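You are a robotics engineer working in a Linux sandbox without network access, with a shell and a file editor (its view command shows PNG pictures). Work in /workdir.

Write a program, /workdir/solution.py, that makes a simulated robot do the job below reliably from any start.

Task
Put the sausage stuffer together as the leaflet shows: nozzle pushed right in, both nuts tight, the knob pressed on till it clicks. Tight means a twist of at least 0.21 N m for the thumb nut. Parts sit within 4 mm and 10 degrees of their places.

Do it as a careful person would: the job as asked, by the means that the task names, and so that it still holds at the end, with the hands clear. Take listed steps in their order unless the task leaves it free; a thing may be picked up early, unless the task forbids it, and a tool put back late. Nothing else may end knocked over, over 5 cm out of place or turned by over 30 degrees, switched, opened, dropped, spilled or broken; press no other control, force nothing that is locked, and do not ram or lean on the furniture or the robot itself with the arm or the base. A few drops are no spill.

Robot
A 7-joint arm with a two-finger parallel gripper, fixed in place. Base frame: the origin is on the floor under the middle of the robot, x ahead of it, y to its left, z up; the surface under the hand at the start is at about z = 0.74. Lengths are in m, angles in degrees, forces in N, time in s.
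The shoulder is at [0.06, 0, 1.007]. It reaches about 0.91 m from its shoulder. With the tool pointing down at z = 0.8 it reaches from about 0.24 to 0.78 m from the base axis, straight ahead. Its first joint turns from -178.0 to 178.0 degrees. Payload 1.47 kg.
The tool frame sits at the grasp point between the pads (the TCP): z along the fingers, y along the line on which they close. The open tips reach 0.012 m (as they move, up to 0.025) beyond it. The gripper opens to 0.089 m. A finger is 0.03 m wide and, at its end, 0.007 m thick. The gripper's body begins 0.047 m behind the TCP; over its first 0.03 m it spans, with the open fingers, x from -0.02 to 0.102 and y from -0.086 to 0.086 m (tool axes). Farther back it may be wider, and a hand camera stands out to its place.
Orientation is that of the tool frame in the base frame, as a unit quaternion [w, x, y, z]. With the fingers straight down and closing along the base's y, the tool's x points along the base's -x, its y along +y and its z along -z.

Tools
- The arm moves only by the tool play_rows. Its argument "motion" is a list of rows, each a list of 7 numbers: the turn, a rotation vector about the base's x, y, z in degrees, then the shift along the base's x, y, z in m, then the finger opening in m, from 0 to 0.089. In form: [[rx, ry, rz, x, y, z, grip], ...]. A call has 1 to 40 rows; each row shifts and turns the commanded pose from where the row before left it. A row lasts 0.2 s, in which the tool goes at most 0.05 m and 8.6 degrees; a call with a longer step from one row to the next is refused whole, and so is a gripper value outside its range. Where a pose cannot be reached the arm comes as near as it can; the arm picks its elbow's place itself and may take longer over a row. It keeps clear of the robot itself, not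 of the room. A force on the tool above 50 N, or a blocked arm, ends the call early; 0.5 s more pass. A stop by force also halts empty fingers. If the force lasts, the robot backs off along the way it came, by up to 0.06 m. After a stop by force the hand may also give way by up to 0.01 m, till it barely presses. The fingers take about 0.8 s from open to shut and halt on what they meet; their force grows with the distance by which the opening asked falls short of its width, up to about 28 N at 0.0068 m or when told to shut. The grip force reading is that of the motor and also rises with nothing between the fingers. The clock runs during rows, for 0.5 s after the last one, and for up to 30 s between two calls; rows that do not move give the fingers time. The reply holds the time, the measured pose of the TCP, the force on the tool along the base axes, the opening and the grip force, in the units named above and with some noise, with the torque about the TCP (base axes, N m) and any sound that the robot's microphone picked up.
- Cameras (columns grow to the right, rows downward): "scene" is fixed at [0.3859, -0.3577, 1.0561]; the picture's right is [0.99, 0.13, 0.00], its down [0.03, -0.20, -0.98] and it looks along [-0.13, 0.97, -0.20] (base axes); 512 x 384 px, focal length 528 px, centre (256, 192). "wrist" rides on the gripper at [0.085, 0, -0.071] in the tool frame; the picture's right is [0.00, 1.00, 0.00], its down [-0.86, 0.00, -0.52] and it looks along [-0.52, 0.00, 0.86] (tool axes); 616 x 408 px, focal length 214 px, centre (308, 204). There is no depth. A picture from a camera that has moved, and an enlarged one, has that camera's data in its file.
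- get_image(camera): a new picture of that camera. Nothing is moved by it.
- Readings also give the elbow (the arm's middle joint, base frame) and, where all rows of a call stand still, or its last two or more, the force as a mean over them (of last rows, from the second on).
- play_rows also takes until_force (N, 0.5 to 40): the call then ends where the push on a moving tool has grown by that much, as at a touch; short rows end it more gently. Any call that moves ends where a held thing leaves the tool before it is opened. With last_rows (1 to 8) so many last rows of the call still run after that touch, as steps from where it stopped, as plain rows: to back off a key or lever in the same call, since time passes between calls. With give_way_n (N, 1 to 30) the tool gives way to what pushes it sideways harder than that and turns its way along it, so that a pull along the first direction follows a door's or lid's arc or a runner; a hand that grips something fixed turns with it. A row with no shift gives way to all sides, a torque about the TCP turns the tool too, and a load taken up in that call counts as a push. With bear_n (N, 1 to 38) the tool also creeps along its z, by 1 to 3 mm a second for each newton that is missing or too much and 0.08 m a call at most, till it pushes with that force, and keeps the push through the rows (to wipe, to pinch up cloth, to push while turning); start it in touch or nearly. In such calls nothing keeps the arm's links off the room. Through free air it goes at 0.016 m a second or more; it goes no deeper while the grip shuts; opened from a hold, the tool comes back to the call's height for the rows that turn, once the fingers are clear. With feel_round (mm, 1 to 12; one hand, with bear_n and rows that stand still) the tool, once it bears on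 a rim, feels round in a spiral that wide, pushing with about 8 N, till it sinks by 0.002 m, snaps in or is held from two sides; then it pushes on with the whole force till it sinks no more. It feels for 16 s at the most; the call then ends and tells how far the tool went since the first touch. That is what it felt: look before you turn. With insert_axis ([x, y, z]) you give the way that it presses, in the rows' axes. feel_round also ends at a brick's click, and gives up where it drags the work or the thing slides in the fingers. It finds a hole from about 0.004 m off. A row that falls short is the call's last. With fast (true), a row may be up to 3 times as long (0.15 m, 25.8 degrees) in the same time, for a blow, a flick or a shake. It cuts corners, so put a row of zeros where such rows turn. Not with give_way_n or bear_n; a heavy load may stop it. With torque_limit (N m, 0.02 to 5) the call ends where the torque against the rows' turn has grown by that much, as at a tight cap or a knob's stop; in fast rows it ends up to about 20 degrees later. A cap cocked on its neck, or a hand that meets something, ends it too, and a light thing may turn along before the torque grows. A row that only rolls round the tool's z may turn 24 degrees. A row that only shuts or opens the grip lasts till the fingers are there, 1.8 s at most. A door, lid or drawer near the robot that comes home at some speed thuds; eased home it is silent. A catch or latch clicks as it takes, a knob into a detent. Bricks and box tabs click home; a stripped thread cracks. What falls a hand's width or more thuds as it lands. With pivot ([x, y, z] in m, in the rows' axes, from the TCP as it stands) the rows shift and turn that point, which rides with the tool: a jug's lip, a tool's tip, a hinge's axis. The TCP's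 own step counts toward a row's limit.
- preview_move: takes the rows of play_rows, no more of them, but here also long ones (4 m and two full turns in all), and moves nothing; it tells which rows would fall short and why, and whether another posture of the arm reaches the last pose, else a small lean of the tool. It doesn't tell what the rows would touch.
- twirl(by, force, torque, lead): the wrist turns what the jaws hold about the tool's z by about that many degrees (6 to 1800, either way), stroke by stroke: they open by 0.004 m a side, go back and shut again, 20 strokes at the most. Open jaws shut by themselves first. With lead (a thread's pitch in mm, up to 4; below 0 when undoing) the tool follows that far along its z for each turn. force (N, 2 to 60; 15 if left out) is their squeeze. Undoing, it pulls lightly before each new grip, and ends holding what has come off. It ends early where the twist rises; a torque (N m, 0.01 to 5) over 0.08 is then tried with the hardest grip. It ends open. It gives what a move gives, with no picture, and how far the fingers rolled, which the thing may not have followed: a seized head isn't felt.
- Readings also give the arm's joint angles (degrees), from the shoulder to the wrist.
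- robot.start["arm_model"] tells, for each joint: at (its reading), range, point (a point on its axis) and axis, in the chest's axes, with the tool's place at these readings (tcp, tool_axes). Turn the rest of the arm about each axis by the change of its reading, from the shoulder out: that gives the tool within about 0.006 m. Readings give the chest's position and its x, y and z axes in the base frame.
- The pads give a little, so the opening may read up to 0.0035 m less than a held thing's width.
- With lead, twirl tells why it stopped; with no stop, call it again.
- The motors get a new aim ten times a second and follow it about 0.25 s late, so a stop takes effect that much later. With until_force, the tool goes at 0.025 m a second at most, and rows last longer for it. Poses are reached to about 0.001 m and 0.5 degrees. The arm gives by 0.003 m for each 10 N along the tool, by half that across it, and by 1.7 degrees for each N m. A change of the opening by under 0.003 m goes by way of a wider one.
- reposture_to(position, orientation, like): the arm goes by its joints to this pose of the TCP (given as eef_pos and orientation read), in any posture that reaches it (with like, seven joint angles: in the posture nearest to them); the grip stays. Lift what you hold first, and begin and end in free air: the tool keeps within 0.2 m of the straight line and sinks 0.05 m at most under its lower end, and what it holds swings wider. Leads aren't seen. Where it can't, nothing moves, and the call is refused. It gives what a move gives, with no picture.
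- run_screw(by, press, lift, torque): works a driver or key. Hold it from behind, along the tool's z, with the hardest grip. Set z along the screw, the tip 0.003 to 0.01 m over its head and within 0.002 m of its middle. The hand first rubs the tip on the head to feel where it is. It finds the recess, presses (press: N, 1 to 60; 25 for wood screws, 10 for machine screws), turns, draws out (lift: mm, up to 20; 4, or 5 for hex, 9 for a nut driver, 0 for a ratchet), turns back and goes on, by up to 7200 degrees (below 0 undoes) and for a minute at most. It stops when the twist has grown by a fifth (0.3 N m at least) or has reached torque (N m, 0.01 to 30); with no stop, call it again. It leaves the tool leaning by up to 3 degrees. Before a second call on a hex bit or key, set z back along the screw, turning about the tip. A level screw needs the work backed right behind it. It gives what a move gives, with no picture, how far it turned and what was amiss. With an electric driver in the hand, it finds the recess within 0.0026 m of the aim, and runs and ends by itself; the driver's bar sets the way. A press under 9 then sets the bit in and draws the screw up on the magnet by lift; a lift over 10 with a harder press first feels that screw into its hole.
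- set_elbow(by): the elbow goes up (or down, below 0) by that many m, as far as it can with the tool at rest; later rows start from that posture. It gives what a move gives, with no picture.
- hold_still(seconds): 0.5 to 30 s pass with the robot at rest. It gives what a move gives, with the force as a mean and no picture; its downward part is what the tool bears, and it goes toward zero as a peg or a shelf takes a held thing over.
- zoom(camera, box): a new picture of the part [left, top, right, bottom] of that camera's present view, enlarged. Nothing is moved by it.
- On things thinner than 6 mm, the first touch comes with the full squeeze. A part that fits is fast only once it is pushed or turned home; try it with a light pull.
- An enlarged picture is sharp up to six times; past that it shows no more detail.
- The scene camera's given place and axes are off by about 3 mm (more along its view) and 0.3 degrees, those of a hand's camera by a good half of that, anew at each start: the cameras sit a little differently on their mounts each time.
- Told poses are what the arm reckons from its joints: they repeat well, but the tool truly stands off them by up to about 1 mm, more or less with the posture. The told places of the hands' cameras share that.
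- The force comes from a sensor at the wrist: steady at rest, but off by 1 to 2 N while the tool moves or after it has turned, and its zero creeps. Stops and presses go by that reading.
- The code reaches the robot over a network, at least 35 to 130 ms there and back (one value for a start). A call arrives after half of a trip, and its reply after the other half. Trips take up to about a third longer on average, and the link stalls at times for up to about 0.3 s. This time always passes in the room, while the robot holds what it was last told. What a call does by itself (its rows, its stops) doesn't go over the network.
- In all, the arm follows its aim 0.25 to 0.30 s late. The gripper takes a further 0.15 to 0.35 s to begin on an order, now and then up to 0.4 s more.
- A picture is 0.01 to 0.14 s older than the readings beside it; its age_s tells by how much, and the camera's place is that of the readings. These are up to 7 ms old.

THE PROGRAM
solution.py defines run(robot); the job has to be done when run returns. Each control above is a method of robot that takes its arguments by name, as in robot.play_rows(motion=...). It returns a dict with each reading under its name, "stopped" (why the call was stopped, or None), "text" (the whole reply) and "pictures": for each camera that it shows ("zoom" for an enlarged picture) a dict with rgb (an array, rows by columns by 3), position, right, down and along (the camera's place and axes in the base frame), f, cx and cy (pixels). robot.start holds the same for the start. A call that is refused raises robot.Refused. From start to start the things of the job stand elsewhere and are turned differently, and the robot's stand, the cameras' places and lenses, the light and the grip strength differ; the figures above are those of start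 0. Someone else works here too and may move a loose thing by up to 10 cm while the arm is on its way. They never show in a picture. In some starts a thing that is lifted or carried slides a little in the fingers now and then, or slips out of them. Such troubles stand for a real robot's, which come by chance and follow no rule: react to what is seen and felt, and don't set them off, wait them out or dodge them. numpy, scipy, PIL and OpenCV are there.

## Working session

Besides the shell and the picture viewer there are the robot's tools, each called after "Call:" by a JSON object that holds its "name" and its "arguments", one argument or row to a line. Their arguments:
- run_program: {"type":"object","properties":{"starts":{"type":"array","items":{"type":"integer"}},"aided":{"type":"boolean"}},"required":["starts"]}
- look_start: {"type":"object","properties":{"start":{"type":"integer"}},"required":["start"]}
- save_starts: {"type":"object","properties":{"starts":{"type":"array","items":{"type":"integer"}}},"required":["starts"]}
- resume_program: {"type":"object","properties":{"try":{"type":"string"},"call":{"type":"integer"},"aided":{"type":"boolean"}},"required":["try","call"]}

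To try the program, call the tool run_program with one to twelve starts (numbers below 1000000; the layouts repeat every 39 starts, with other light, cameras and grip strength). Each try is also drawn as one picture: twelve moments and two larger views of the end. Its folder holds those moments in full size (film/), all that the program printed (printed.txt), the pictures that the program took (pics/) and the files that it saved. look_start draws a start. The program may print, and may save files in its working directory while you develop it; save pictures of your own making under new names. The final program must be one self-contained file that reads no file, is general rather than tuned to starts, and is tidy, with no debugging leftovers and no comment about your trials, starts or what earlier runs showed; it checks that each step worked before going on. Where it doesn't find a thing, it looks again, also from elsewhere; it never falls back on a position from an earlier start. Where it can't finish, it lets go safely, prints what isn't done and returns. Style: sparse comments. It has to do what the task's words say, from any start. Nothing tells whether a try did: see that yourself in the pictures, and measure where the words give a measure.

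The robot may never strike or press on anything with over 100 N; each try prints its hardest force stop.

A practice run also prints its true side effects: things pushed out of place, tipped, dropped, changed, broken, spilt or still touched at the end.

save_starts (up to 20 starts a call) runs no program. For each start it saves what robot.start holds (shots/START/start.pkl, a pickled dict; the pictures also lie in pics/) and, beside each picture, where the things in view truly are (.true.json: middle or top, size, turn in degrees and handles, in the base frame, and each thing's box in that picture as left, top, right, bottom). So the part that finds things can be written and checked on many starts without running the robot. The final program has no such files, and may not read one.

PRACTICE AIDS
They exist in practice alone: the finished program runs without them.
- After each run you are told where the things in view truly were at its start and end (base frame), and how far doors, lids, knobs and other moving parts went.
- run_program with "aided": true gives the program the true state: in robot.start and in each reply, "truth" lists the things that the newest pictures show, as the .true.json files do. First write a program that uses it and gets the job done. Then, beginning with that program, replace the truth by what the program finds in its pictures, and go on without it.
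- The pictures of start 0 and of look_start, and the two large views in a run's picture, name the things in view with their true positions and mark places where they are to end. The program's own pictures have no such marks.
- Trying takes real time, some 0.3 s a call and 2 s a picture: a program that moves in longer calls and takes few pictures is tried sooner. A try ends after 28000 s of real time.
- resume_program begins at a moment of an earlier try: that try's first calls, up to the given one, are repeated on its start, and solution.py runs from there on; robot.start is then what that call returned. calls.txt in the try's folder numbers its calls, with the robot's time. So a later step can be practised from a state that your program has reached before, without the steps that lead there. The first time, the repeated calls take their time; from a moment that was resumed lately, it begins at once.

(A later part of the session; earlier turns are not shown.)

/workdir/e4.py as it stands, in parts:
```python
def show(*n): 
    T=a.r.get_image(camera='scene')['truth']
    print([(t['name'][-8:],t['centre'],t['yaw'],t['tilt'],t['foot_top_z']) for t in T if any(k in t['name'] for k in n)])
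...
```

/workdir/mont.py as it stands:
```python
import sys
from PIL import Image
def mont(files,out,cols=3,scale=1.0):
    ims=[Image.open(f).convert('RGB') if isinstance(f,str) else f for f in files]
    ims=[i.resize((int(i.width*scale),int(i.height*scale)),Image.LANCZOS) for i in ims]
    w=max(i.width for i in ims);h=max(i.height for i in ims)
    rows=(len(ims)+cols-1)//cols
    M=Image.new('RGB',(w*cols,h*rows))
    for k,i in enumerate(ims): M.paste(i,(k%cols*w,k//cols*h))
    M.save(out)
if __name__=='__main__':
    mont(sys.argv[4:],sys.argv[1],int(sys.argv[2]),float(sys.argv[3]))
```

Call:
{"name": "run_program", "arguments": {
  "starts": [41,44,45,46,47,49,51,53],
  "aided": true
}}

```text
start 41: the program ran to its end; ended at 531 s after 207 calls; force stops 0; side effects: stuffer piston on the floor; picture: runs/022_start41/film.png
truly, at the start (base frame, m): stuffer barrel middle [0.364, 0.25, 0.809], turned -61.0 degrees; stuffer nozzle middle [0.436, 0.46, 0.771], turned -90.0 degrees; stuffer piston middle [0.341, 0.121, 0.837], turned 174.0 degrees; stuffer crossbar middle [0.53, 0.016, 0.76], turned 154.0 degrees; stop ring middle [0.354, 0.326, 0.763], turned -158.0 degrees; thumb nut middle [0.403, 0.066, 0.763], turned -151.0 degrees; thumb nut middle [0.311, -0.009, 0.763], turned 57.0 degrees; palm knob middle [0.348, -0.118, 0.771], turned -175.0 degrees; stuffer frame middle [0.48, 0.19, 0.83], turned -90.0 degrees; long blue board middle [0.45, 0.19, 0.756], turned -90.0 degrees
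truly, at the end (base frame, m): stuffer barrel middle [0.468, 0.191, 0.823], turned -89.0 degrees; stuffer nozzle middle [0.403, 0.191, 0.785], turned -72.0 degrees; stuffer crossbar middle [0.53, 0.016, 0.76], turned 154.0 degrees; stop ring middle [0.354, 0.326, 0.763], turned -158.0 degrees; thumb nut middle [0.403, 0.066, 0.763], turned -151.0 degrees; thumb nut middle [0.311, -0.009, 0.763], turned 57.0 degrees; palm knob middle [0.348, -0.118, 0.771], turned -175.0 degrees; sausage stuffer leaflet middle [0.72, 0.19, 0.873], turned -90.0 degrees; stuffer frame middle [0.48, 0.19, 0.83], turned -90.0 degrees; long blue board middle [0.45, 0.19, 0.756], turned -90.0 degrees
trying again: the barrel does not sit right
DROP nozzle [0.393 0.241 0.866]
trying again: test drop
DROP piston [0.389 0.121 0.962]
trying again: test drop
Stopped: not to be seen: piston. Not done: piston in the barrel, crossbar on the posts, first nut tight, second nut tight, stop ring on the rod, knob clicked on

start 44: the program ran to its end; ended at 645 s after 294 calls; force stops 0; side effects: none; picture: runs/022_start44/film.png
truly, at the start (base frame, m): stuffer barrel middle [0.674, 0.235, 0.809], turned -65.0 degrees; stuffer nozzle middle [0.586, 0.36, 0.771], turned -90.0 degrees; stuffer piston middle [0.467, 0.187, 0.837], turned -66.0 degrees; stuffer crossbar middle [0.666, -0.2, 0.76], turned 140.0 degrees; stop ring middle [0.476, -0.016, 0.763], turned -10.0 degrees; thumb nut middle [0.562, -0.04, 0.763], turned -143.0 degrees; thumb nut middle [0.504, -0.168, 0.763], turned 0.0 degrees; palm knob middle [0.485, -0.274, 0.771], turned -113.0 degrees; stuffer frame middle [0.63, 0.09, 0.83], turned -90.0 degrees; long blue board middle [0.6, 0.09,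 0.756], turned -90.0 degrees
truly, at the end (base frame, m): stuffer barrel middle [0.619, 0.09, 0.823], turned -91.0 degrees; stuffer nozzle middle [0.554, 0.092, 0.784], turned -90.0 degrees; stuffer piston middle [0.63, 0.09, 0.856], turned -83.0 degrees; stuffer crossbar middle [0.631, 0.09, 0.885], turned 90.0 degrees; stop ring middle [0.63, 0.09, 0.901], turned 8.0 degrees; thumb nut middle [0.63, 0.154, 0.908], turned -39.0 degrees; thumb nut middle [0.63, 0.026, 0.908], turned -31.0 degrees; palm knob middle [0.63, 0.09, 0.943], turned -64.0 degrees; stuffer frame middle [0.63, 0.09, 0.83], turned -90.0 degrees; long blue board middle [0.6, 0.09, 0.756], turned -90.0 degrees; sausage stuffer leaflet middle [0.876, 0.073, 0.873], turned -88.0 degrees
DROP barrel [0.72  0.241 0.876]
trying again: test drop
DROP first nut [ 0.537 -0.102  0.81 ]
trying again: test drop
DROP stop ring [ 0.477 -0.015  0.824]
trying again: test drop
DROP knob [ 0.509 -0.274  0.81 ]
trying again: test drop
The stuffer is put together.

start 45: the program ran to its end; ended at 983 s after 419 calls; force stops 0; side effects: none; picture: runs/022_start45/film.png
truly, at the start (base frame, m): stuffer barrel middle [0.113, 0.461, 0.809], turned 66.0 degrees; stuffer nozzle middle [0.124, 0.634, 0.771], turned -45.0 degrees; stuffer piston middle [0.608, 0.369, 0.837], turned -12.0 degrees; stuffer crossbar middle [0.554, 0.256, 0.76], turned 145.0 degrees; stop ring middle [0.238, 0.467, 0.763], turned 30.0 degrees; thumb nut middle [0.338, 0.276, 0.763], turned 10.0 degrees; thumb nut middle [0.405, 0.248, 0.763], turned -64.0 degrees; palm knob middle [0.493, 0.114, 0.771], turned -89.0 degrees; long blue board middle [0.325, 0.453, 0.756], turned -45.0 degrees; stuffer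 frame middle [0.346, 0.474, 0.83], turned -45.0 degrees
truly, at the end (base frame, m): stuffer barrel middle [0.338, 0.466, 0.823], turned -46.0 degrees; stuffer nozzle middle [0.291, 0.42, 0.784], turned -44.0 degrees; stuffer piston middle [0.346, 0.474, 0.856], turned 179.0 degrees; stuffer crossbar middle [0.347, 0.474, 0.885], turned 135.0 degrees; stop ring middle [0.346, 0.474, 0.901], turned -68.0 degrees; thumb nut middle [0.392, 0.428, 0.908], turned 8.0 degrees; thumb nut middle [0.301, 0.519, 0.908], turned -33.0 degrees; palm knob middle [0.346, 0.474, 0.943], turned -45.0 degrees; stuffer frame middle [0.346, 0.474, 0.83], turned -45.0 degrees; long blue board middle [0.325, 0.453, 0.756], turned -45.0 degrees; sausage stuffer leaflet middle [0.516, 0.643, 0.873], turned -45.0 degrees
truly, parts that move: pedal bin lid turns from 0 (shut) to 94 (open) degrees: -0 at the start, -0 to -0 on the way, -0 at the end
trying again: the barrel does not sit right
DROP piston [0.558 0.314 0.928]
trying again: test drop
DROP crossbar [0.501 0.335 0.903]
trying again: test drop
DROP first nut [0.338 0.276 0.811]
trying again: test drop
DROP stop ring [0.238 0.466 0.848]
trying again: test drop
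The stuffer is put together.

start 46: the program ran to its end; ended at 564 s after 167 calls; force stops 0; side effects: none; picture: runs/022_start46/film.png
truly, at the start (base frame, m): stuffer barrel middle [0.137, 0.397, 0.809], turned 17.0 degrees; stuffer nozzle middle [0.054, 0.634, 0.771], turned -45.0 degrees; stuffer piston middle [0.258, 0.258, 0.837], turned 113.0 degrees; stuffer crossbar middle [0.513, 0.18, 0.76], turned 35.0 degrees; stop ring middle [0.293, 0.614, 0.763], turned 37.0 degrees; thumb nut middle [0.26, 0.358, 0.763], turned -123.0 degrees; thumb nut middle [0.325, 0.218, 0.763], turned 72.0 degrees; palm knob middle [0.358, 0.151, 0.771], turned -106.0 degrees; stuffer frame middle [0.276, 0.474, 0.83], turned -45.0 degrees; long blue board middle [0.255, 0.453, 0.756], turned -45.0 degrees
truly, at the end (base frame, m): stuffer barrel middle [0.202, 0.406, 0.811], turned -48.0 degrees; stuffer nozzle middle [0.054, 0.633, 0.771], turned -45.0 degrees; stuffer piston middle [0.258, 0.258, 0.837], turned 113.0 degrees; stuffer crossbar middle [0.513, 0.18, 0.76], turned 35.0 degrees; stop ring middle [0.293, 0.614, 0.763], turned 37.0 degrees; thumb nut middle [0.26, 0.358, 0.763], turned -123.0 degrees; thumb nut middle [0.325, 0.218, 0.763], turned 72.0 degrees; palm knob middle [0.358, 0.151, 0.771], turned -106.0 degrees; stuffer frame middle [0.276, 0.474, 0.83], turned -45.0 degrees; long blue board middle [0.255, 0.453, 0.756], turned -45.0 degrees; sausage stuffer leaflet middle [0.478, 0.623, 0.873], turned -47.0 degrees
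DROP barrel [0.226 0.426 0.898]
trying again: test drop
trying again: the barrel is not to be seen in its place
Stopped: not to be seen: barrel. Not done: barrel in the frame, nozzle pushed in, piston in the barrel, crossbar on the posts, first nut tight, second nut tight, stop ring on the rod, knob clicked on

start 47: the program ran to its end; ended at 506 s after 163 calls; force stops 0; side effects: none; picture: runs/022_start47/film.png
truly, at the start (base frame, m): stuffer barrel middle [0.132, 0.625, 0.809], turned 47.0 degrees; stuffer nozzle middle [0.018, 0.669, 0.771], turned -45.0 degrees; stuffer piston middle [0.423, 0.167, 0.837], turned 48.0 degrees; stuffer crossbar middle [0.398, 0.364, 0.76], turned 135.0 degrees; stop ring middle [0.209, 0.289, 0.763], turned 46.0 degrees; thumb nut middle [0.265, 0.305, 0.763], turned 70.0 degrees; thumb nut middle [0.314, 0.182, 0.763], turned 165.0 degrees; palm knob middle [0.37, 0.213, 0.771], turned 0.0 degrees; stuffer frame middle [0.24, 0.509, 0.83], turned -45.0 degrees; long blue board middle [0.219, 0.488, 0.756], turned -45.0 degrees; sausage stuffer leaflet middle [0.445, 0.647, 0.873], turned -45.0 degrees
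truly, at the end (base frame, m): stuffer barrel middle [0.232, 0.501, 0.823], turned -47.0 degrees; stuffer nozzle middle [0.179, 0.448, 0.784], turned -30.0 degrees; stuffer piston middle [0.423, 0.167, 0.837], turned 48.0 degrees; stuffer crossbar middle [0.398, 0.364, 0.76], turned 135.0 degrees; stop ring middle [0.209, 0.289, 0.763], turned 46.0 degrees; thumb nut middle [0.265, 0.305, 0.763], turned 70.0 degrees; thumb nut middle [0.314, 0.182, 0.763], turned 165.0 degrees; palm knob middle [0.37, 0.213, 0.771], turned 0.0 degrees; stuffer frame middle [0.24, 0.509, 0.83], turned -45.0 degrees; long blue board middle [0.219, 0.488, 0.756], turned -45.0 degrees
DROP barrel [0.112 0.518 0.879]
trying again: test drop
trying again: the part slipped out of the fingers
Stopped: not to be seen: nozzle. Not done: nozzle pushed in, piston in the barrel, crossbar on the posts, first nut tight, second nut tight, stop ring on the rod, knob clicked on

start 49: the program ran to its end; ended at 559 s after 231 calls; force stops 0; side effects: stuffer piston on the floor; picture: runs/022_start49/film.png
truly, at the start (base frame, m): stuffer barrel middle [0.524, 0.285, 0.809], turned -65.0 degrees; stuffer nozzle middle [0.436, 0.41, 0.771], turned -90.0 degrees; stuffer piston middle [0.463, -0.059, 0.837], turned -82.0 degrees; stuffer crossbar middle [0.315, -0.047, 0.76], turned -80.0 degrees; stop ring middle [0.585, 0.18, 0.763], turned -155.0 degrees; thumb nut middle [0.39, -0.01, 0.763], turned -90.0 degrees; thumb nut middle [0.404, -0.055, 0.763], turned -80.0 degrees; palm knob middle [0.414, -0.147, 0.771], turned -108.0 degrees; stuffer frame middle [0.48, 0.14, 0.83], turned -90.0 degrees; long blue board middle [0.45, 0.14, 0.756], turned -90.0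 degrees; sausage stuffer leaflet middle [0.72, 0.127, 0.873], turned -90.0 degrees
truly, at the end (base frame, m): stuffer barrel middle [0.468, 0.14, 0.823], turned -90.0 degrees; stuffer nozzle middle [0.402, 0.141, 0.784], turned -95.0 degrees; stuffer crossbar middle [0.315, -0.047, 0.76], turned -80.0 degrees; stop ring middle [0.585, 0.18, 0.763], turned -155.0 degrees; thumb nut middle [0.39, -0.01, 0.763], turned -90.0 degrees; thumb nut middle [0.404, -0.055, 0.763], turned -80.0 degrees; palm knob middle [0.414, -0.147, 0.771], turned -108.0 degrees
DROP barrel [0.406 0.292 0.876]
trying again: test drop
trying again: the barrel does not sit right
DROP nozzle [0.401 0.304 0.818]
trying again: test drop
DROP piston [0.388 0.141 1.036]
trying again: test drop
Stopped: not to be seen: piston. Not done: piston in the barrel, crossbar on the posts, first nut tight, second nut tight, stop ring on the rod, knob clicked on

start 51: the program ran to its end; ended at 1032 s after 417 calls; force stops 0; side effects: none; picture: runs/022_start51/film.png
truly, at the start (base frame, m): stuffer barrel middle [0.308, -0.003, 0.809], turned -162.0 degrees; stuffer nozzle middle [0.436, 0.31, 0.771], turned -90.0 degrees; stuffer piston middle [0.315, -0.118, 0.837], turned -109.0 degrees; stuffer crossbar middle [0.513, -0.213, 0.76], turned 174.0 degrees; stop ring middle [0.306, 0.219, 0.763], turned 159.0 degrees; thumb nut middle [0.379, -0.13, 0.763], turned -176.0 degrees; thumb nut middle [0.314, -0.185, 0.763], turned 155.0 degrees; palm knob middle [0.353, -0.259, 0.771], turned 116.0 degrees; stuffer frame middle [0.48, 0.04, 0.83], turned -90.0 degrees; long blue board middle [0.45, 0.04, 0.756], turned -90.0 degrees
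truly, at the end (base frame, m): stuffer barrel middle [0.468, 0.04, 0.823], turned -90.0 degrees; stuffer nozzle middle [0.403, 0.04, 0.784], turned -86.0 degrees; stuffer piston middle [0.48, 0.04, 0.856], turned -77.0 degrees; stuffer crossbar middle [0.48, 0.04, 0.885], turned -90.0 degrees; stop ring middle [0.413, 0.063, 0.763], turned 120.0 degrees; thumb nut middle [0.48, 0.104, 0.908], turned -75.0 degrees; thumb nut middle [0.48, -0.024, 0.908], turned 142.0 degrees; palm knob middle [0.353, -0.259, 0.771], turned 116.0 degrees; stuffer frame middle [0.48, 0.04, 0.83], turned -90.0 degrees; long blue board middle [0.45, 0.04, 0.756], turned -90.0 degrees; sausage stuffer leaflet middle [0.72, 0.04, 0.873], turned -90.0 degrees
trying again: the part slipped out of the fingers
DROP crossbar [ 0.479 -0.213  0.812]
trying again: test drop
DROP first nut [ 0.443 -0.092  0.936]
trying again: test drop
trying again: the first nut is not where it was put
DROP second nut [ 0.399 -0.092  0.865]
trying again: test drop
DROP stop ring [0.399 0.096 0.889]
trying again: test drop
trying again: the stop ring could not be taken where it lay
trying again: the stop ring could not be taken where it lay
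trying again: the stop ring could not be taken where it lay
trying again: the stop ring could not be taken where it lay
trying again: the stop ring could not be taken where it lay
trying again: the stop ring could not be taken where it lay
trying again: the stop ring could not be taken where it lay
Stopped: a step went wrong too often. Not done: stop ring on the rod, knob clicked on

start 53: the program ran to its end; ended at 492 s after 201 calls; force stops 0; side effects: none; picture: runs/022_start53/film.png
truly, at the start (base frame, m): stuffer barrel middle [0.136, 0.424, 0.809], turned 136.0 degrees; stuffer nozzle middle [0.089, 0.598, 0.771], turned -45.0 degrees; stuffer piston middle [0.23, 0.383, 0.837], turned -19.0 degrees; stuffer crossbar middle [0.456, 0.292, 0.76], turned -74.0 degrees; stop ring middle [0.461, 0.409, 0.763], turned 166.0 degrees; thumb nut middle [0.297, 0.296, 0.763], turned 100.0 degrees; thumb nut middle [0.428, 0.206, 0.763], turned 53.0 degrees; palm knob middle [0.458, 0.141, 0.771], turned -121.0 degrees
truly, at the end (base frame, m): stuffer barrel middle [0.303, 0.431, 0.823], turned -45.0 degrees; stuffer nozzle middle [0.257, 0.385, 0.784], turned -44.0 degrees; stuffer piston middle [0.311, 0.439, 0.856], turned -36.0 degrees; stuffer crossbar middle [0.407, 0.533, 0.753], turned -45.0 degrees; stop ring middle [0.461, 0.409, 0.763], turned 166.0 degrees; thumb nut middle [0.297, 0.296, 0.763], turned 100.0 degrees; thumb nut middle [0.428, 0.206, 0.763], turned 53.0 degrees; palm knob middle [0.458, 0.141, 0.771], turned -121.0 degrees; stuffer frame middle [0.311, 0.438, 0.83], turned -45.0 degrees; sausage stuffer leaflet middle [0.495, 0.601, 0.873], turned -46.0 degrees; long blue board middle [0.29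, 0.417, 0.756], turned -45.0 degrees
DROP crossbar [0.345 0.42  0.985]
trying again: the crossbar is not to be seen in its place
trying again: the crossbar could not be taken where it lay
trying again: the crossbar could not be taken where it lay
trying again: the crossbar could not be taken where it lay
trying again: the crossbar could not be taken where it lay
trying again: the crossbar could not be taken where it lay
trying again: the crossbar could not be taken where it lay
trying again: the crossbar could not be taken where it lay
Stopped: a step went wrong too often. Not done: crossbar on the posts, first nut tight, second nut tight, stop ring on the rod, knob clicked on
```

```bash
cd /workdir && for s in 41 45 49; do echo == $s; grep -n "barrel" runs/022_start$s/log.txt | cut -c1-200 | head -24; done; echo == 47; grep -n -A22 "nozzle gripped" runs/022_start47/log.txt | cut -c1-260
```

```text
== 41
1:STEP barrel in the frame
25:   @ barrel candidate 0.50 c=[364.1 249.9 809. ] tilt=0.0 yaw=-59.4 ERR=[ 0.1 -0.1 -0. ] true tilt=0 yaw=-61.0
31:   @ barrel studied 0.62 c=[363.8 251.7 809. ] tilt=0.0 yaw=-66.1 ERR=[-0.2  1.7 -0. ] true tilt=0 yaw=-61.0
46:   @ barrel refit 0.60 moved 0.6 c=[363.3 252.  809. ] tilt=0.0 yaw=-68.3 ERR=[-0.7  2.  -0. ] true tilt=0 yaw=-61.0
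52:   @ barrel gripped, 115 edges c=[363.6 252.2 809. ] tilt=0.1 yaw=-68.3 ERR=[-0.4  2.2  0. ] true tilt=0 yaw=-61.0
55:   hold barrel 0.78 [-0.  0.  0.] [ 0. -0.  0.]
56:   @ barrel held c=[363.2 252.2 839.4] tilt=0.1 yaw=-68.3 ERR=[0.2 1.2 0.4] true tilt=0 yaw=-61.0
59:   hold barrel 0.69 [ 0. -0. -0.] [-0. -0.  0.]
60:   @ barrel held c=[468.8 190.  852.6] tilt=0.2 yaw=-89.9 ERR=[0.8 2.  0.6] true tilt=0 yaw=-82.0
66:   short barrel 0.1
75:   verify barrel [-0.1  0.   7.7] [ 0.6 -0.7 -0.6] 0.75
76:   @ barrel verified c=[469.6 187.6 822.5] tilt=0.1 yaw=-82.3 ERR=[ 0.6 -0.4 -0.5] true tilt=0 yaw=-82.0
80:   @ barrel refit 0.63 moved 0.4 c=[469.9 187.3 822.5] tilt=0.1 yaw=-82.7 ERR=[ 0.9 -0.7 -0.5] true tilt=0 yaw=-82.0
86:   @ barrel gripped, 123 edges c=[470.2 187.3 822.5] tilt=0.4 yaw=-82.7 ERR=[ 1.2 -0.7 -0.5] true tilt=0 yaw=-82.0
89:   hold barrel 0.82 [0. 0. 0.] [0. 0. 0.]
90:   @ barrel held c=[469.9 187.3 852.1] tilt=0.4 yaw=-82.7 ERR=[ 0.9 -0.7 -0.9] true tilt=0 yaw=-82.0
93:   hold barrel 0.82 [-0. -0. -0.] [0. 0. 0.]
94:   @ barrel held c=[469.  190.5 852.9] tilt=0.4 yaw=-89.8 ERR=[ 1.  -0.5 -0.1] true tilt=0 yaw=-89.0
101:   short barrel -0.5
110:   verify barrel [ 0.1 -0.   0.5] [-0.   1.1 -0.6] 0.7
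111:   @ barrel verified c=[468.7 191.1 822.4] tilt=0.1 yaw=-89.5 ERR=[ 0.7  0.1 -0.6] true tilt=0 yaw=-90.0
112:   @ barrel seated c=[468.7 191.  823. ] tilt=0.0 yaw=-89.7 ERR=[ 0.7 -0.   0. ] true tilt=0 yaw=-90.0
167:   @ barrel as base c=[468.3 190.8 823. ] tilt=0.0 yaw=-89.7 ERR=[ 0.3 -0.2  0. ] true tilt=0 yaw=-90.0
182:STEP piston in the barrel
== 45
1:STEP barrel in the frame
19:   @ barrel candidate 0.43 c=[ 91.6 466.8 809. ] tilt=0.0 yaw=-101.0 ERR=[-21.4   5.8  -0. ] true tilt=0 yaw=66.0
24:   @ barrel studied 0.32 c=[103.8 455.4 781.7] tilt=114.0 yaw=-112.5 ERR=[ -9.2  -5.6 -27.3] true tilt=0 yaw=66.0
25:   @ barrel candidate 0.31 c=[ 58.4 889.7 795. ] tilt=0.0 yaw=173.8 ERR=[-54.6 428.7 -14. ] true tilt=0 yaw=66.0
31:   @ barrel studied 0.24 c=[ 60.7 885.2 795. ] tilt=0.0 yaw=145.0 ERR=[-52.3 424.2 -14. ] true tilt=0 yaw=66.0
32:   @ barrel candidate 0.29 c=[523.1 270.4 809. ] tilt=0.0 yaw=77.1 ERR=[ 410.1 -190.6   -0. ] true tilt=0 yaw=66.0
38:   @ barrel studied 0.21 c=[538.8 270.3 809. ] tilt=0.0 yaw=-125.0 ERR=[ 425.8 -190.7   -0. ] true tilt=0 yaw=66.0
39:   @ barrel candidate 0.29 c=[489.2 543.5 795. ] tilt=0.0 yaw=-135.3 ERR=[376.2  82.5 -14. ] true tilt=0 yaw=66.0
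45:   @ barrel studied 0.32 c=[507.2 519.6 795. ] tilt=0.0 yaw=17.8 ERR=[394.2  58.6 -14. ] true tilt=0 yaw=66.0
66:   @ barrel candidate 0.52 c=[113.9 460.8 809. ] tilt=0.0 yaw=65.5 ERR=[ 0.9 -0.2 -0. ] true tilt=0 yaw=66.0
71:   @ barrel studied 0.00 none
72:   @ barrel candidate 0.33 c=[787.9 207.8 795. ] tilt=0.0 yaw=138.3 ERR=[ 674.9 -253.2  -14. ] true tilt=0 yaw=66.0
78:   @ barrel studied 0.16 c=[773.5 206.3 795. ] tilt=0.0 yaw=17.8 ERR=[ 660.5 -254.7  -14. ] true tilt=0 yaw=66.0
79:   @ barrel candidate 0.28 c=[527.9 294.6 809. ] tilt=0.0 yaw=108.0 ERR=[ 414.9 -166.4   -0. ] true tilt=0 yaw=66.0
84:   @ barrel studied 0.16 c=[552.3 281.  803.5] tilt=127.1 yaw=-137.7 ERR=[ 439.3 -180.    -5.5] true tilt=0 yaw=66.0
85:   @ barrel candidate 0.26 c=[293.3 490.5 823. ] tilt=0.0 yaw=24.6 ERR=[180.3  29.5  14. ] true tilt=0 yaw=66.0
91:   @ barrel studied 0.23 c=[296.8 489.  823. ] tilt=0.0 yaw=29.2 ERR=[183.8  28.   14. ] true tilt=0 yaw=66.0
100:   @ barrel candidate 0.59 c=[112.8 460.7 809. ] tilt=0.0 yaw=66.0 ERR=[-0.2 -0.3 -0. ] true tilt=0 yaw=66.0
106:   @ barrel studied 0.55 c=[113.4 462.4 809. ] tilt=0.0 yaw=72.9 ERR=[ 0.4  1.4 -0. ] true tilt=0 yaw=66.0
109:   @ barrel refit 0.56 moved 0.1 c=[113.5 462.3 809. ] tilt=0.0 yaw=70.2 ERR=[ 0.5  1.3 -0. ] true tilt=0 yaw=66.0
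115:   @ barrel gripped, 119 edges c=[113.4 462.3 809. ] tilt=0.0 yaw=70.2 ERR=[0.4 1.3 0. ] true tilt=0 yaw=66.0
118:   hold barrel 0.86 [-0. -0.  0.] [ 0.  0. -0.]
119:   @ barrel held c=[113.1 462.8 839.4] tilt=0.0 yaw=70.2 ERR=[0.1 0.8 0.4] true tilt=0 yaw=66.0
122:   hold barrel 0.71 [ 0. -0.  0.] [-0.  0. -0.]
== 49
1:STEP barrel in the frame
27:   @ barrel candidate 0.65 c=[524.1 284.2 809. ] tilt=0.0 yaw=-65.3 ERR=[ 0.1 -0.8 -0. ] true tilt=0 yaw=-65.0
35:   @ barrel studied 0.61 c=[524.2 285.6 809. ] tilt=0.0 yaw=-70.4 ERR=[ 0.2  0.6 -0. ] true tilt=0 yaw=-65.0
44:   @ barrel refit 0.77 moved 1.3 c=[524.9 284.6 809. ] tilt=0.0 yaw=-65.1 ERR=[ 0.9 -0.4  0. ] true tilt=0 yaw=-65.0
50:   @ barrel gripped, 123 edges c=[524.6 284.5 809.1] tilt=0.3 yaw=-65.1 ERR=[ 0.6 -0.5  0.1] true tilt=0 yaw=-65.0
53:   hold barrel 0.88 [-0. -0. -0.] [-0.  0. -0.]
54:   @ barrel held c=[524.9 285.2 839.5] tilt=0.3 yaw=-65.1 ERR=[-0.1 -0.8 -0.5] true tilt=0 yaw=-65.0
56:DROP barrel
65:   @ barrel candidate 0.50 c=[378.1 285.4 809. ] tilt=0.0 yaw=-55.5 ERR=[ 0.1  0.4 -0. ] true tilt=0 yaw=-56.0
72:   @ barrel studied 0.57 c=[377.9 285.8 809. ] tilt=0.0 yaw=-59.3 ERR=[-0.1  0.8 -0. ] true tilt=0 yaw=-56.0
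75:   @ barrel refit 0.60 moved 0.7 c=[377.5 286.4 809. ] tilt=0.0 yaw=-61.3 ERR=[-0.5  1.4  0. ] true tilt=0 yaw=-56.0
81:   @ barrel gripped, 122 edges c=[377.5 286.4 809. ] tilt=0.2 yaw=-61.3 ERR=[-0.5  1.4 -0. ] true tilt=0 yaw=-56.0
84:   hold barrel 0.78 [ 0.  0. -0.] [0. 0. 0.]
85:   @ barrel held c=[377.6 286.2 838.9] tilt=0.2 yaw=-61.3 ERR=[-0.4  1.2 -0.1] true tilt=0 yaw=-56.0
88:   hold barrel 0.68 [-0.  0.  0.] [-0.  0. -0.]
89:   @ barrel held c=[468.2 139.5 853.4] tilt=0.2 yaw=-90.1 ERR=[0.2 0.5 0.4] true tilt=0 yaw=-84.0
96:   short barrel -0.0
105:   verify barrel [-0.4  0.   4.9] [-0.1 -0.8 -0.9] 0.7
106:   @ barrel verified c=[468.5 138.1 822.1] tilt=0.4 yaw=-85.2 ERR=[ 0.5 -0.9 -0.9] true tilt=0 yaw=-84.0
110:   @ barrel refit 0.67 moved 0.5 c=[468.9 138.4 822.1] tilt=0.4 yaw=-85.5 ERR=[ 0.9 -0.6 -0.9] true tilt=0 yaw=-84.0
116:   @ barrel gripped, 121 edges c=[468.1 138.5 822.2] tilt=0.4 yaw=-85.5 ERR=[ 0.1 -0.5 -0.8] true tilt=0 yaw=-84.0
119:   hold barrel 0.86 [-0.  0.  0.] [ 0.  0. -0.]
120:   @ barrel held c=[467.8 138.6 851.8] tilt=0.3 yaw=-85.5 ERR=[-0.2 -0.4 -1.2] true tilt=0 yaw=-84.0
123:   hold barrel 0.91 [-0. -0. -0.] [ 0. -0.  0.]
== 47
124:   @ nozzle gripped, 66 edges c=[ 18.4 668.6 770. ] tilt=90.5 yaw=-45.5 ERR=[-0.6 -0.4 -1. ] true tilt=90 yaw=-45.0
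125-  #84 nudge<lift<carry t=220/350 p=[0.0153, 0.6652, 0.8137] F=[0.0, 0.3, -0.1] g=0.0192 q=[78, 47, 26, 80, -33, 54, -110] 
126-  #85 pic wrist f=503 look<look_at_load<check_hold
127-   hold nozzle 0.94 [ 0. -0.  0.] [ 0. -0. -0.]
128-   @ nozzle held c=[ 18.7 668.6 799.5] tilt=90.6 yaw=-45.5 ERR=[-0.3 -0.4 -1.5] true tilt=90 yaw=-45.0
129-  #86 go<travel<insert t=227/363 p=[0.1561, 0.4308, 0.8092] F=[-5.5, -5.4, 15.1] g=0.0 q=[46, 8, 32, 141, -23, 25, -127] 
130-  #87 go<travel<insert t=230/371 p=[0.159, 0.4318, 0.8294] F=[-0.1, 0.3, 0.9] g=0.0 q=[44, 4, 34, 141, -16, 28, -132] stopped in row 3: the held thing left the tool; the commanded pose is 
131-  #88 grip<withdraw<attempt t=231/372 p=[0.159, 0.4299, 0.8272] F=[0.1, 0.1, 0.1] g=0.012 q=[44, 4, 34, 141, -16, 28, -132] 
132-  #89 nudge<withdraw<attempt t=234/375 p=[0.1587, 0.4299, 1.0577] F=[0.1, 0.6, 0.1] g=0.012 q=[46, -17, 30, 119, 4, 67, -150] 
133-  #90 go<travel<overlook t=240/379 p=[0.3682, 0.2797, 1.0487] F=[0.4, 0.3, -2.1] g=0.012 q=[11, -27, 26, 131, 16, 59, -16] 
134-  #91 pic wrist f=322 look<locate<attempt
135-  #92 go<travel<overlook t=244/384 p=[0.1917, 0.4566, 1.0481] F=[0.3, 0.4, -2.2] g=0.012 q=[13, -22, 56, 119, 14, 60, 19] 
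136-  #93 pic wrist f=322 look<locate<attempt
137-  #94 go<travel<overlook t=248/388 p=[0.015, 0.6329, 1.0483] F=[0.5, 0.2, -2.0] g=0.012 q=[-43, -36, 122, 74, 21, 74, 38] 
138-  #95 pic wrist f=322 look<locate<attempt
139-   @ nozzle candidate 0.55 c=[334.7 146.2 754.4] tilt=87.7 yaw=40.5 ERR=[ 155.7 -301.8  -29.6] true tilt=123 yaw=-30.0
140-  #96 go<travel<views_round t=272/430 p=[0.0167, 0.6129, 1.0579] F=[0.9, 1.0, -2.0] g=0.012 q=[-57, -39, 128, 60, 29, 93, 35] 
141-  #97 repose<travel<views_round t=276/434 p=[0.0167, 0.6157, 1.0599] F=[0.8, 0.9, -2.1] g=0.012 q=[93, 32, 2, 58, -1, 90, 50] 
142-  #98 go<travel<views_round t=283/439 p=[0.3343, 0.1465, 0.9749] F=[0.8, 1.3, -2.1] g=0.012 q=[54, -35, -22, 144, -14, 69, 92] 
143-  #99 grip<views_round<study t=285/441 p=[0.3343, 0.1466, 0.9749] F=[0.9, 1.1, -2.1] g=0.0876 q=[54, -35, -22, 144, -14, 69, 93] 
144-  #100 pic wrist f=966 look<views_round<study
145-  #101 go<travel<views_round t=291/446 p=[0.3347, 0.1464, 0.975] F=[0.8, 0.7, -1.5] g=0.0876 q=[90, -53, -48, 142, -37, 81, -45] 
146-  #102 pic wrist f=823 look<views_round<study
```

```bash
cd /workdir && cat > show.py <<'EOF'
import sys,pickle,glob
from PIL import Image
from mont import mont
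# show.py out cols scale run:num,num ...
ims=[]
for a in sys.argv[4:]:
    r,ns=a.split(':')
    for n in ns.split(','):
        f=sorted(glob.glob(f'runs/{r}/v*.pkl'))[int(n)] if n[0]=='-' else f'runs/{r}/v{int(n):03d}.pkl'
        ims.append(Image.fromarray(pickle.load(open(f,'rb'))['pic']['rgb']))
mont(ims,sys.argv[1],int(sys.argv[2]),float(sys.argv[3]))
EOF
for s in 46 47 51 53; do echo == $s; grep " pic " runs/022_start$s/log.txt | tail -22 | awk '{printf "%s %s; ", $1,$5}'; echo; done
```

```text
== 46
#124 look<locate<attempt; #126 look<locate<attempt; #128 look<views_round<study; #130 look<views_round<study; #132 look<views_round<study; #134 look<views_round<study; #136 look<views_round<study; #138 look<views_round<study; #140 look<views_round<study; #142 look<views_round<study; #144 look<locate<attempt; #146 look<locate<attempt; #148 look<locate<attempt; #150 look<locate<attempt; #152 look<views_round<study; #154 look<views_round<study; #156 look<views_round<study; #158 look<views_round<study; #160 look<views_round<study; #162 look<views_round<study; #164 look<views_round<study; #166 look<views_round<study; 
== 47
#120 look<locate<attempt; #122 look<locate<attempt; #124 look<views_round<study; #126 look<views_round<study; #128 look<views_round<study; #130 look<views_round<study; #132 look<views_round<study; #134 look<views_round<study; #136 look<views_round<study; #138 look<views_round<study; #140 look<locate<attempt; #142 look<locate<attempt; #144 look<locate<attempt; #146 look<locate<attempt; #148 look<views_round<study; #150 look<views_round<study; #152 look<views_round<study; #154 look<views_round<study; #156 look<views_round<study; #158 look<views_round<study; #160 look<views_round<study; #162 look<views_round<study; 
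== 51
#369 look<views_round<study; #371 look<views_round<study; #374 look<locate<attempt; #376 look<locate<attempt; #378 look<locate<attempt; #380 look<views_round<study; #382 look<views_round<study; #385 look<locate<attempt; #387 look<locate<attempt; #389 look<locate<attempt; #391 look<views_round<study; #393 look<views_round<study; #396 look<locate<attempt; #398 look<locate<attempt; #400 look<locate<attempt; #402 look<views_round<study; #404 look<views_round<study; #407 look<locate<attempt; #409 look<locate<attempt; #411 look<locate<attempt; #413 look<views_round<study; #415 look<views_round<study; 
== 53
#153 look<views_round<study; #155 look<views_round<study; #158 look<locate<attempt; #160 look<locate<attempt; #162 look<locate<attempt; #164 look<views_round<study; #166 look<views_round<study; #169 look<locate<attempt; #171 look<locate<attempt; #173 look<locate<attempt; #175 look<views_round<study; #177 look<views_round<study; #180 look<locate<attempt; #182 look<locate<attempt; #184 look<locate<attempt; #186 look<views_round<study; #188 look<views_round<study; #191 look<locate<attempt; #193 look<locate<attempt; #195 look<locate<attempt; #197 look<views_round<study; #199 look<views_round<study; 
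```

```bash
cd /workdir && grep -n "pic" runs/022_start45/log.txt | head -34 | awk '{printf "%s %s; ", $2,$6}'; echo; grep -A30 "DROP barrel" runs/022_start46/log.txt | cut -c1-170; python3 show.py tmp/a.png 3 0.8 022_start47:93,122,144 022_start51:413,415 022_start53:197,199 022_start46:124,146
```

```text
#3 look<find_frame<locate; #5 look<views_round<find_frame; #7 look<views_round<find_frame; #9 look<views_round<find_frame; #11 look<locate<attempt; #13 look<locate<attempt; #15 look<locate<attempt; #17 look<views_round<study; #19 look<views_round<study; #21 look<views_round<study; #23 look<views_round<study; #25 look<views_round<study; #27 look<views_round<study; #29 look<views_round<study; #31 look<views_round<study; #33 look<views_round<study; #35 look<views_round<study; #37 look<locate<attempt; #39 look<locate<attempt; #41 look<locate<attempt; #43 look<locate<attempt; #45 look<views_round<study; #47 look<views_round<study; #49 look<views_round<study; #51 look<views_round<study; #53 look<views_round<study; #55 look<views_round<study; #57 look<views_round<study; #59 look<views_round<study; #61 look<locate<attempt; #63 look<locate<attempt; #65 look<locate<attempt; #67 look<locate<attempt; #69 look<views_round<study; 
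DROP barrel
  #42 _insert2<carry<bring t=119/204 p=[0.2415, 0.4431, 0.8985] F=[-0.1, -0.1, 0.5] g=0.0775 q=[64, 6, 4, 122, -1, 52, 91] 
  #43 nudge<withdraw<attempt t=122/206 p=[0.2413, 0.4424, 1.0583] F=[-0.1, 0.1, 0.3] g=0.0775 q=[62, 0, 6, 102, 0, 78, 91] 
  #44 go<travel<overlook t=126/209 p=[0.4031, 0.2455, 1.0495] F=[-0.7, -0.1, -0.1] g=0.0775 q=[60, -24, -22, 130, -8, 59, -3] 
  #45 pic wrist f=324 look<locate<attempt
  #46 go<travel<overlook t=130/214 p=[0.2264, 0.4222, 1.0504] F=[0.1, -0.2, 0.0] g=0.0775 q=[71, -15, 0, 123, -7, 59, 29] 
  #47 pic wrist f=325 look<locate<attempt
  #48 go<travel<overlook t=134/217 p=[0.0489, 0.5982, 1.0503] F=[-0.3, 0.1, -0.1] g=0.0775 q=[82, 16, 15, 87, -17, 69, 56] 
  #49 pic wrist f=325 look<locate<attempt
   @ barrel candidate 0.53 c=[152.3 384.3 778.2] tilt=89.9 yaw=-66.6 ERR=[-0.7  0.3 -0.8] true tilt=90 yaw=-67.0
  #50 go<travel<views_round t=168/297 p=[0.1515, 0.384, 0.975] F=[-0.4, -0.1, 0.0] g=0.0775 q=[73, -15, 4, 131, 1, 63, 79] 
  #51 grip<views_round<study t=169/298 p=[0.1514, 0.384, 0.9751] F=[-0.5, 0.1, 0.2] g=0.0877 q=[73, -15, 4, 131, 1, 63, 79] 
  #52 pic wrist f=567 look<views_round<study
  #53 go<travel<views_round t=174/303 p=[0.1519, 0.3839, 0.9752] F=[-0.2, -0.3, 0.6] g=0.0877 q=[91, -15, -14, 130, -4, 64, -77] 
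  #54 pic wrist f=615 look<views_round<study
   @ barrel studied 0.53 c=[152.9 384.5 780.5] tilt=89.8 yaw=-66.1 ERR=[-0.1  0.5  1.5] true tilt=90 yaw=-67.0
  #55 go<travel<take t=184/315 p=[0.1153, 0.38, 0.8548] F=[-0.3, -0.6, 0.3] g=0.0775 q=[37, -18, 56, 154, -29, 28, 94] 
  #56 pic wrist f=471 look<refit<take
   @ barrel refit 0.74 moved 0.8 c=[153.  384.6 779.7] tilt=89.9 yaw=-66.4 ERR=[-0.   0.6  0.7] true tilt=90 yaw=-67.0
  #57 pic wrist f=214 look<check_surroundings<take
  #58 take<carry<bring t=186/319 p=[0.1155, 0.3799, 0.8542] F=[-0.2, -0.4, 0.2] g=0.0775 q=[36, -18, 56, 154, -29, 28, 94] 
  #59 feel<take<carry t=190/322 p=[0.1155, 0.3799, 0.7848] F=[0.0, 0.0, -0.2] g=0.0775 q=[21, 11, 69, 150, -75, 39, 131] 
  #60 grip<take<carry t=192/325 p=[0.1152, 0.3799, 0.785] F=[-0.2, 0.0, 0.3] g=0.0573 q=[21, 11, 69, 150, -75, 39, 131] 
  #61 pic wrist f=235 look<look_at_load<take
   @ barrel gripped, 77 edges c=[153.  384.7 779.7] tilt=89.9 yaw=-66.2 ERR=[-0.   0.7  0.7] true tilt=90 yaw=-67.0
  #62 nudge<lift<carry t=194/328 p=[0.1158, 0.3798, 0.8152] F=[0.0, -0.1, -2.2] g=0.0573 q=[20, -8, 71, 153, -50, 26, 112] 
  #63 pic wrist f=235 look<look_at_load<check_hold
   hold barrel 0.98 [ 0. -0.  0.] [-0. -0.  0.]
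   @ barrel held c=[153.6 384.5 809.8] tilt=89.6 yaw=-65.4 ERR=[0.6 0.5 0.8] true tilt=90 yaw=-66.0
  #64 go<travel<insert t=205/346 p=[0.0832, 0.4938, 0.8615] F=[-0.2, 0.1, -1.0] g=0.0573 q=[86, 56, 30, 66, -50, 120, -24] 
  #65 pic wrist f=231 look<look_at_load<check_hold
```

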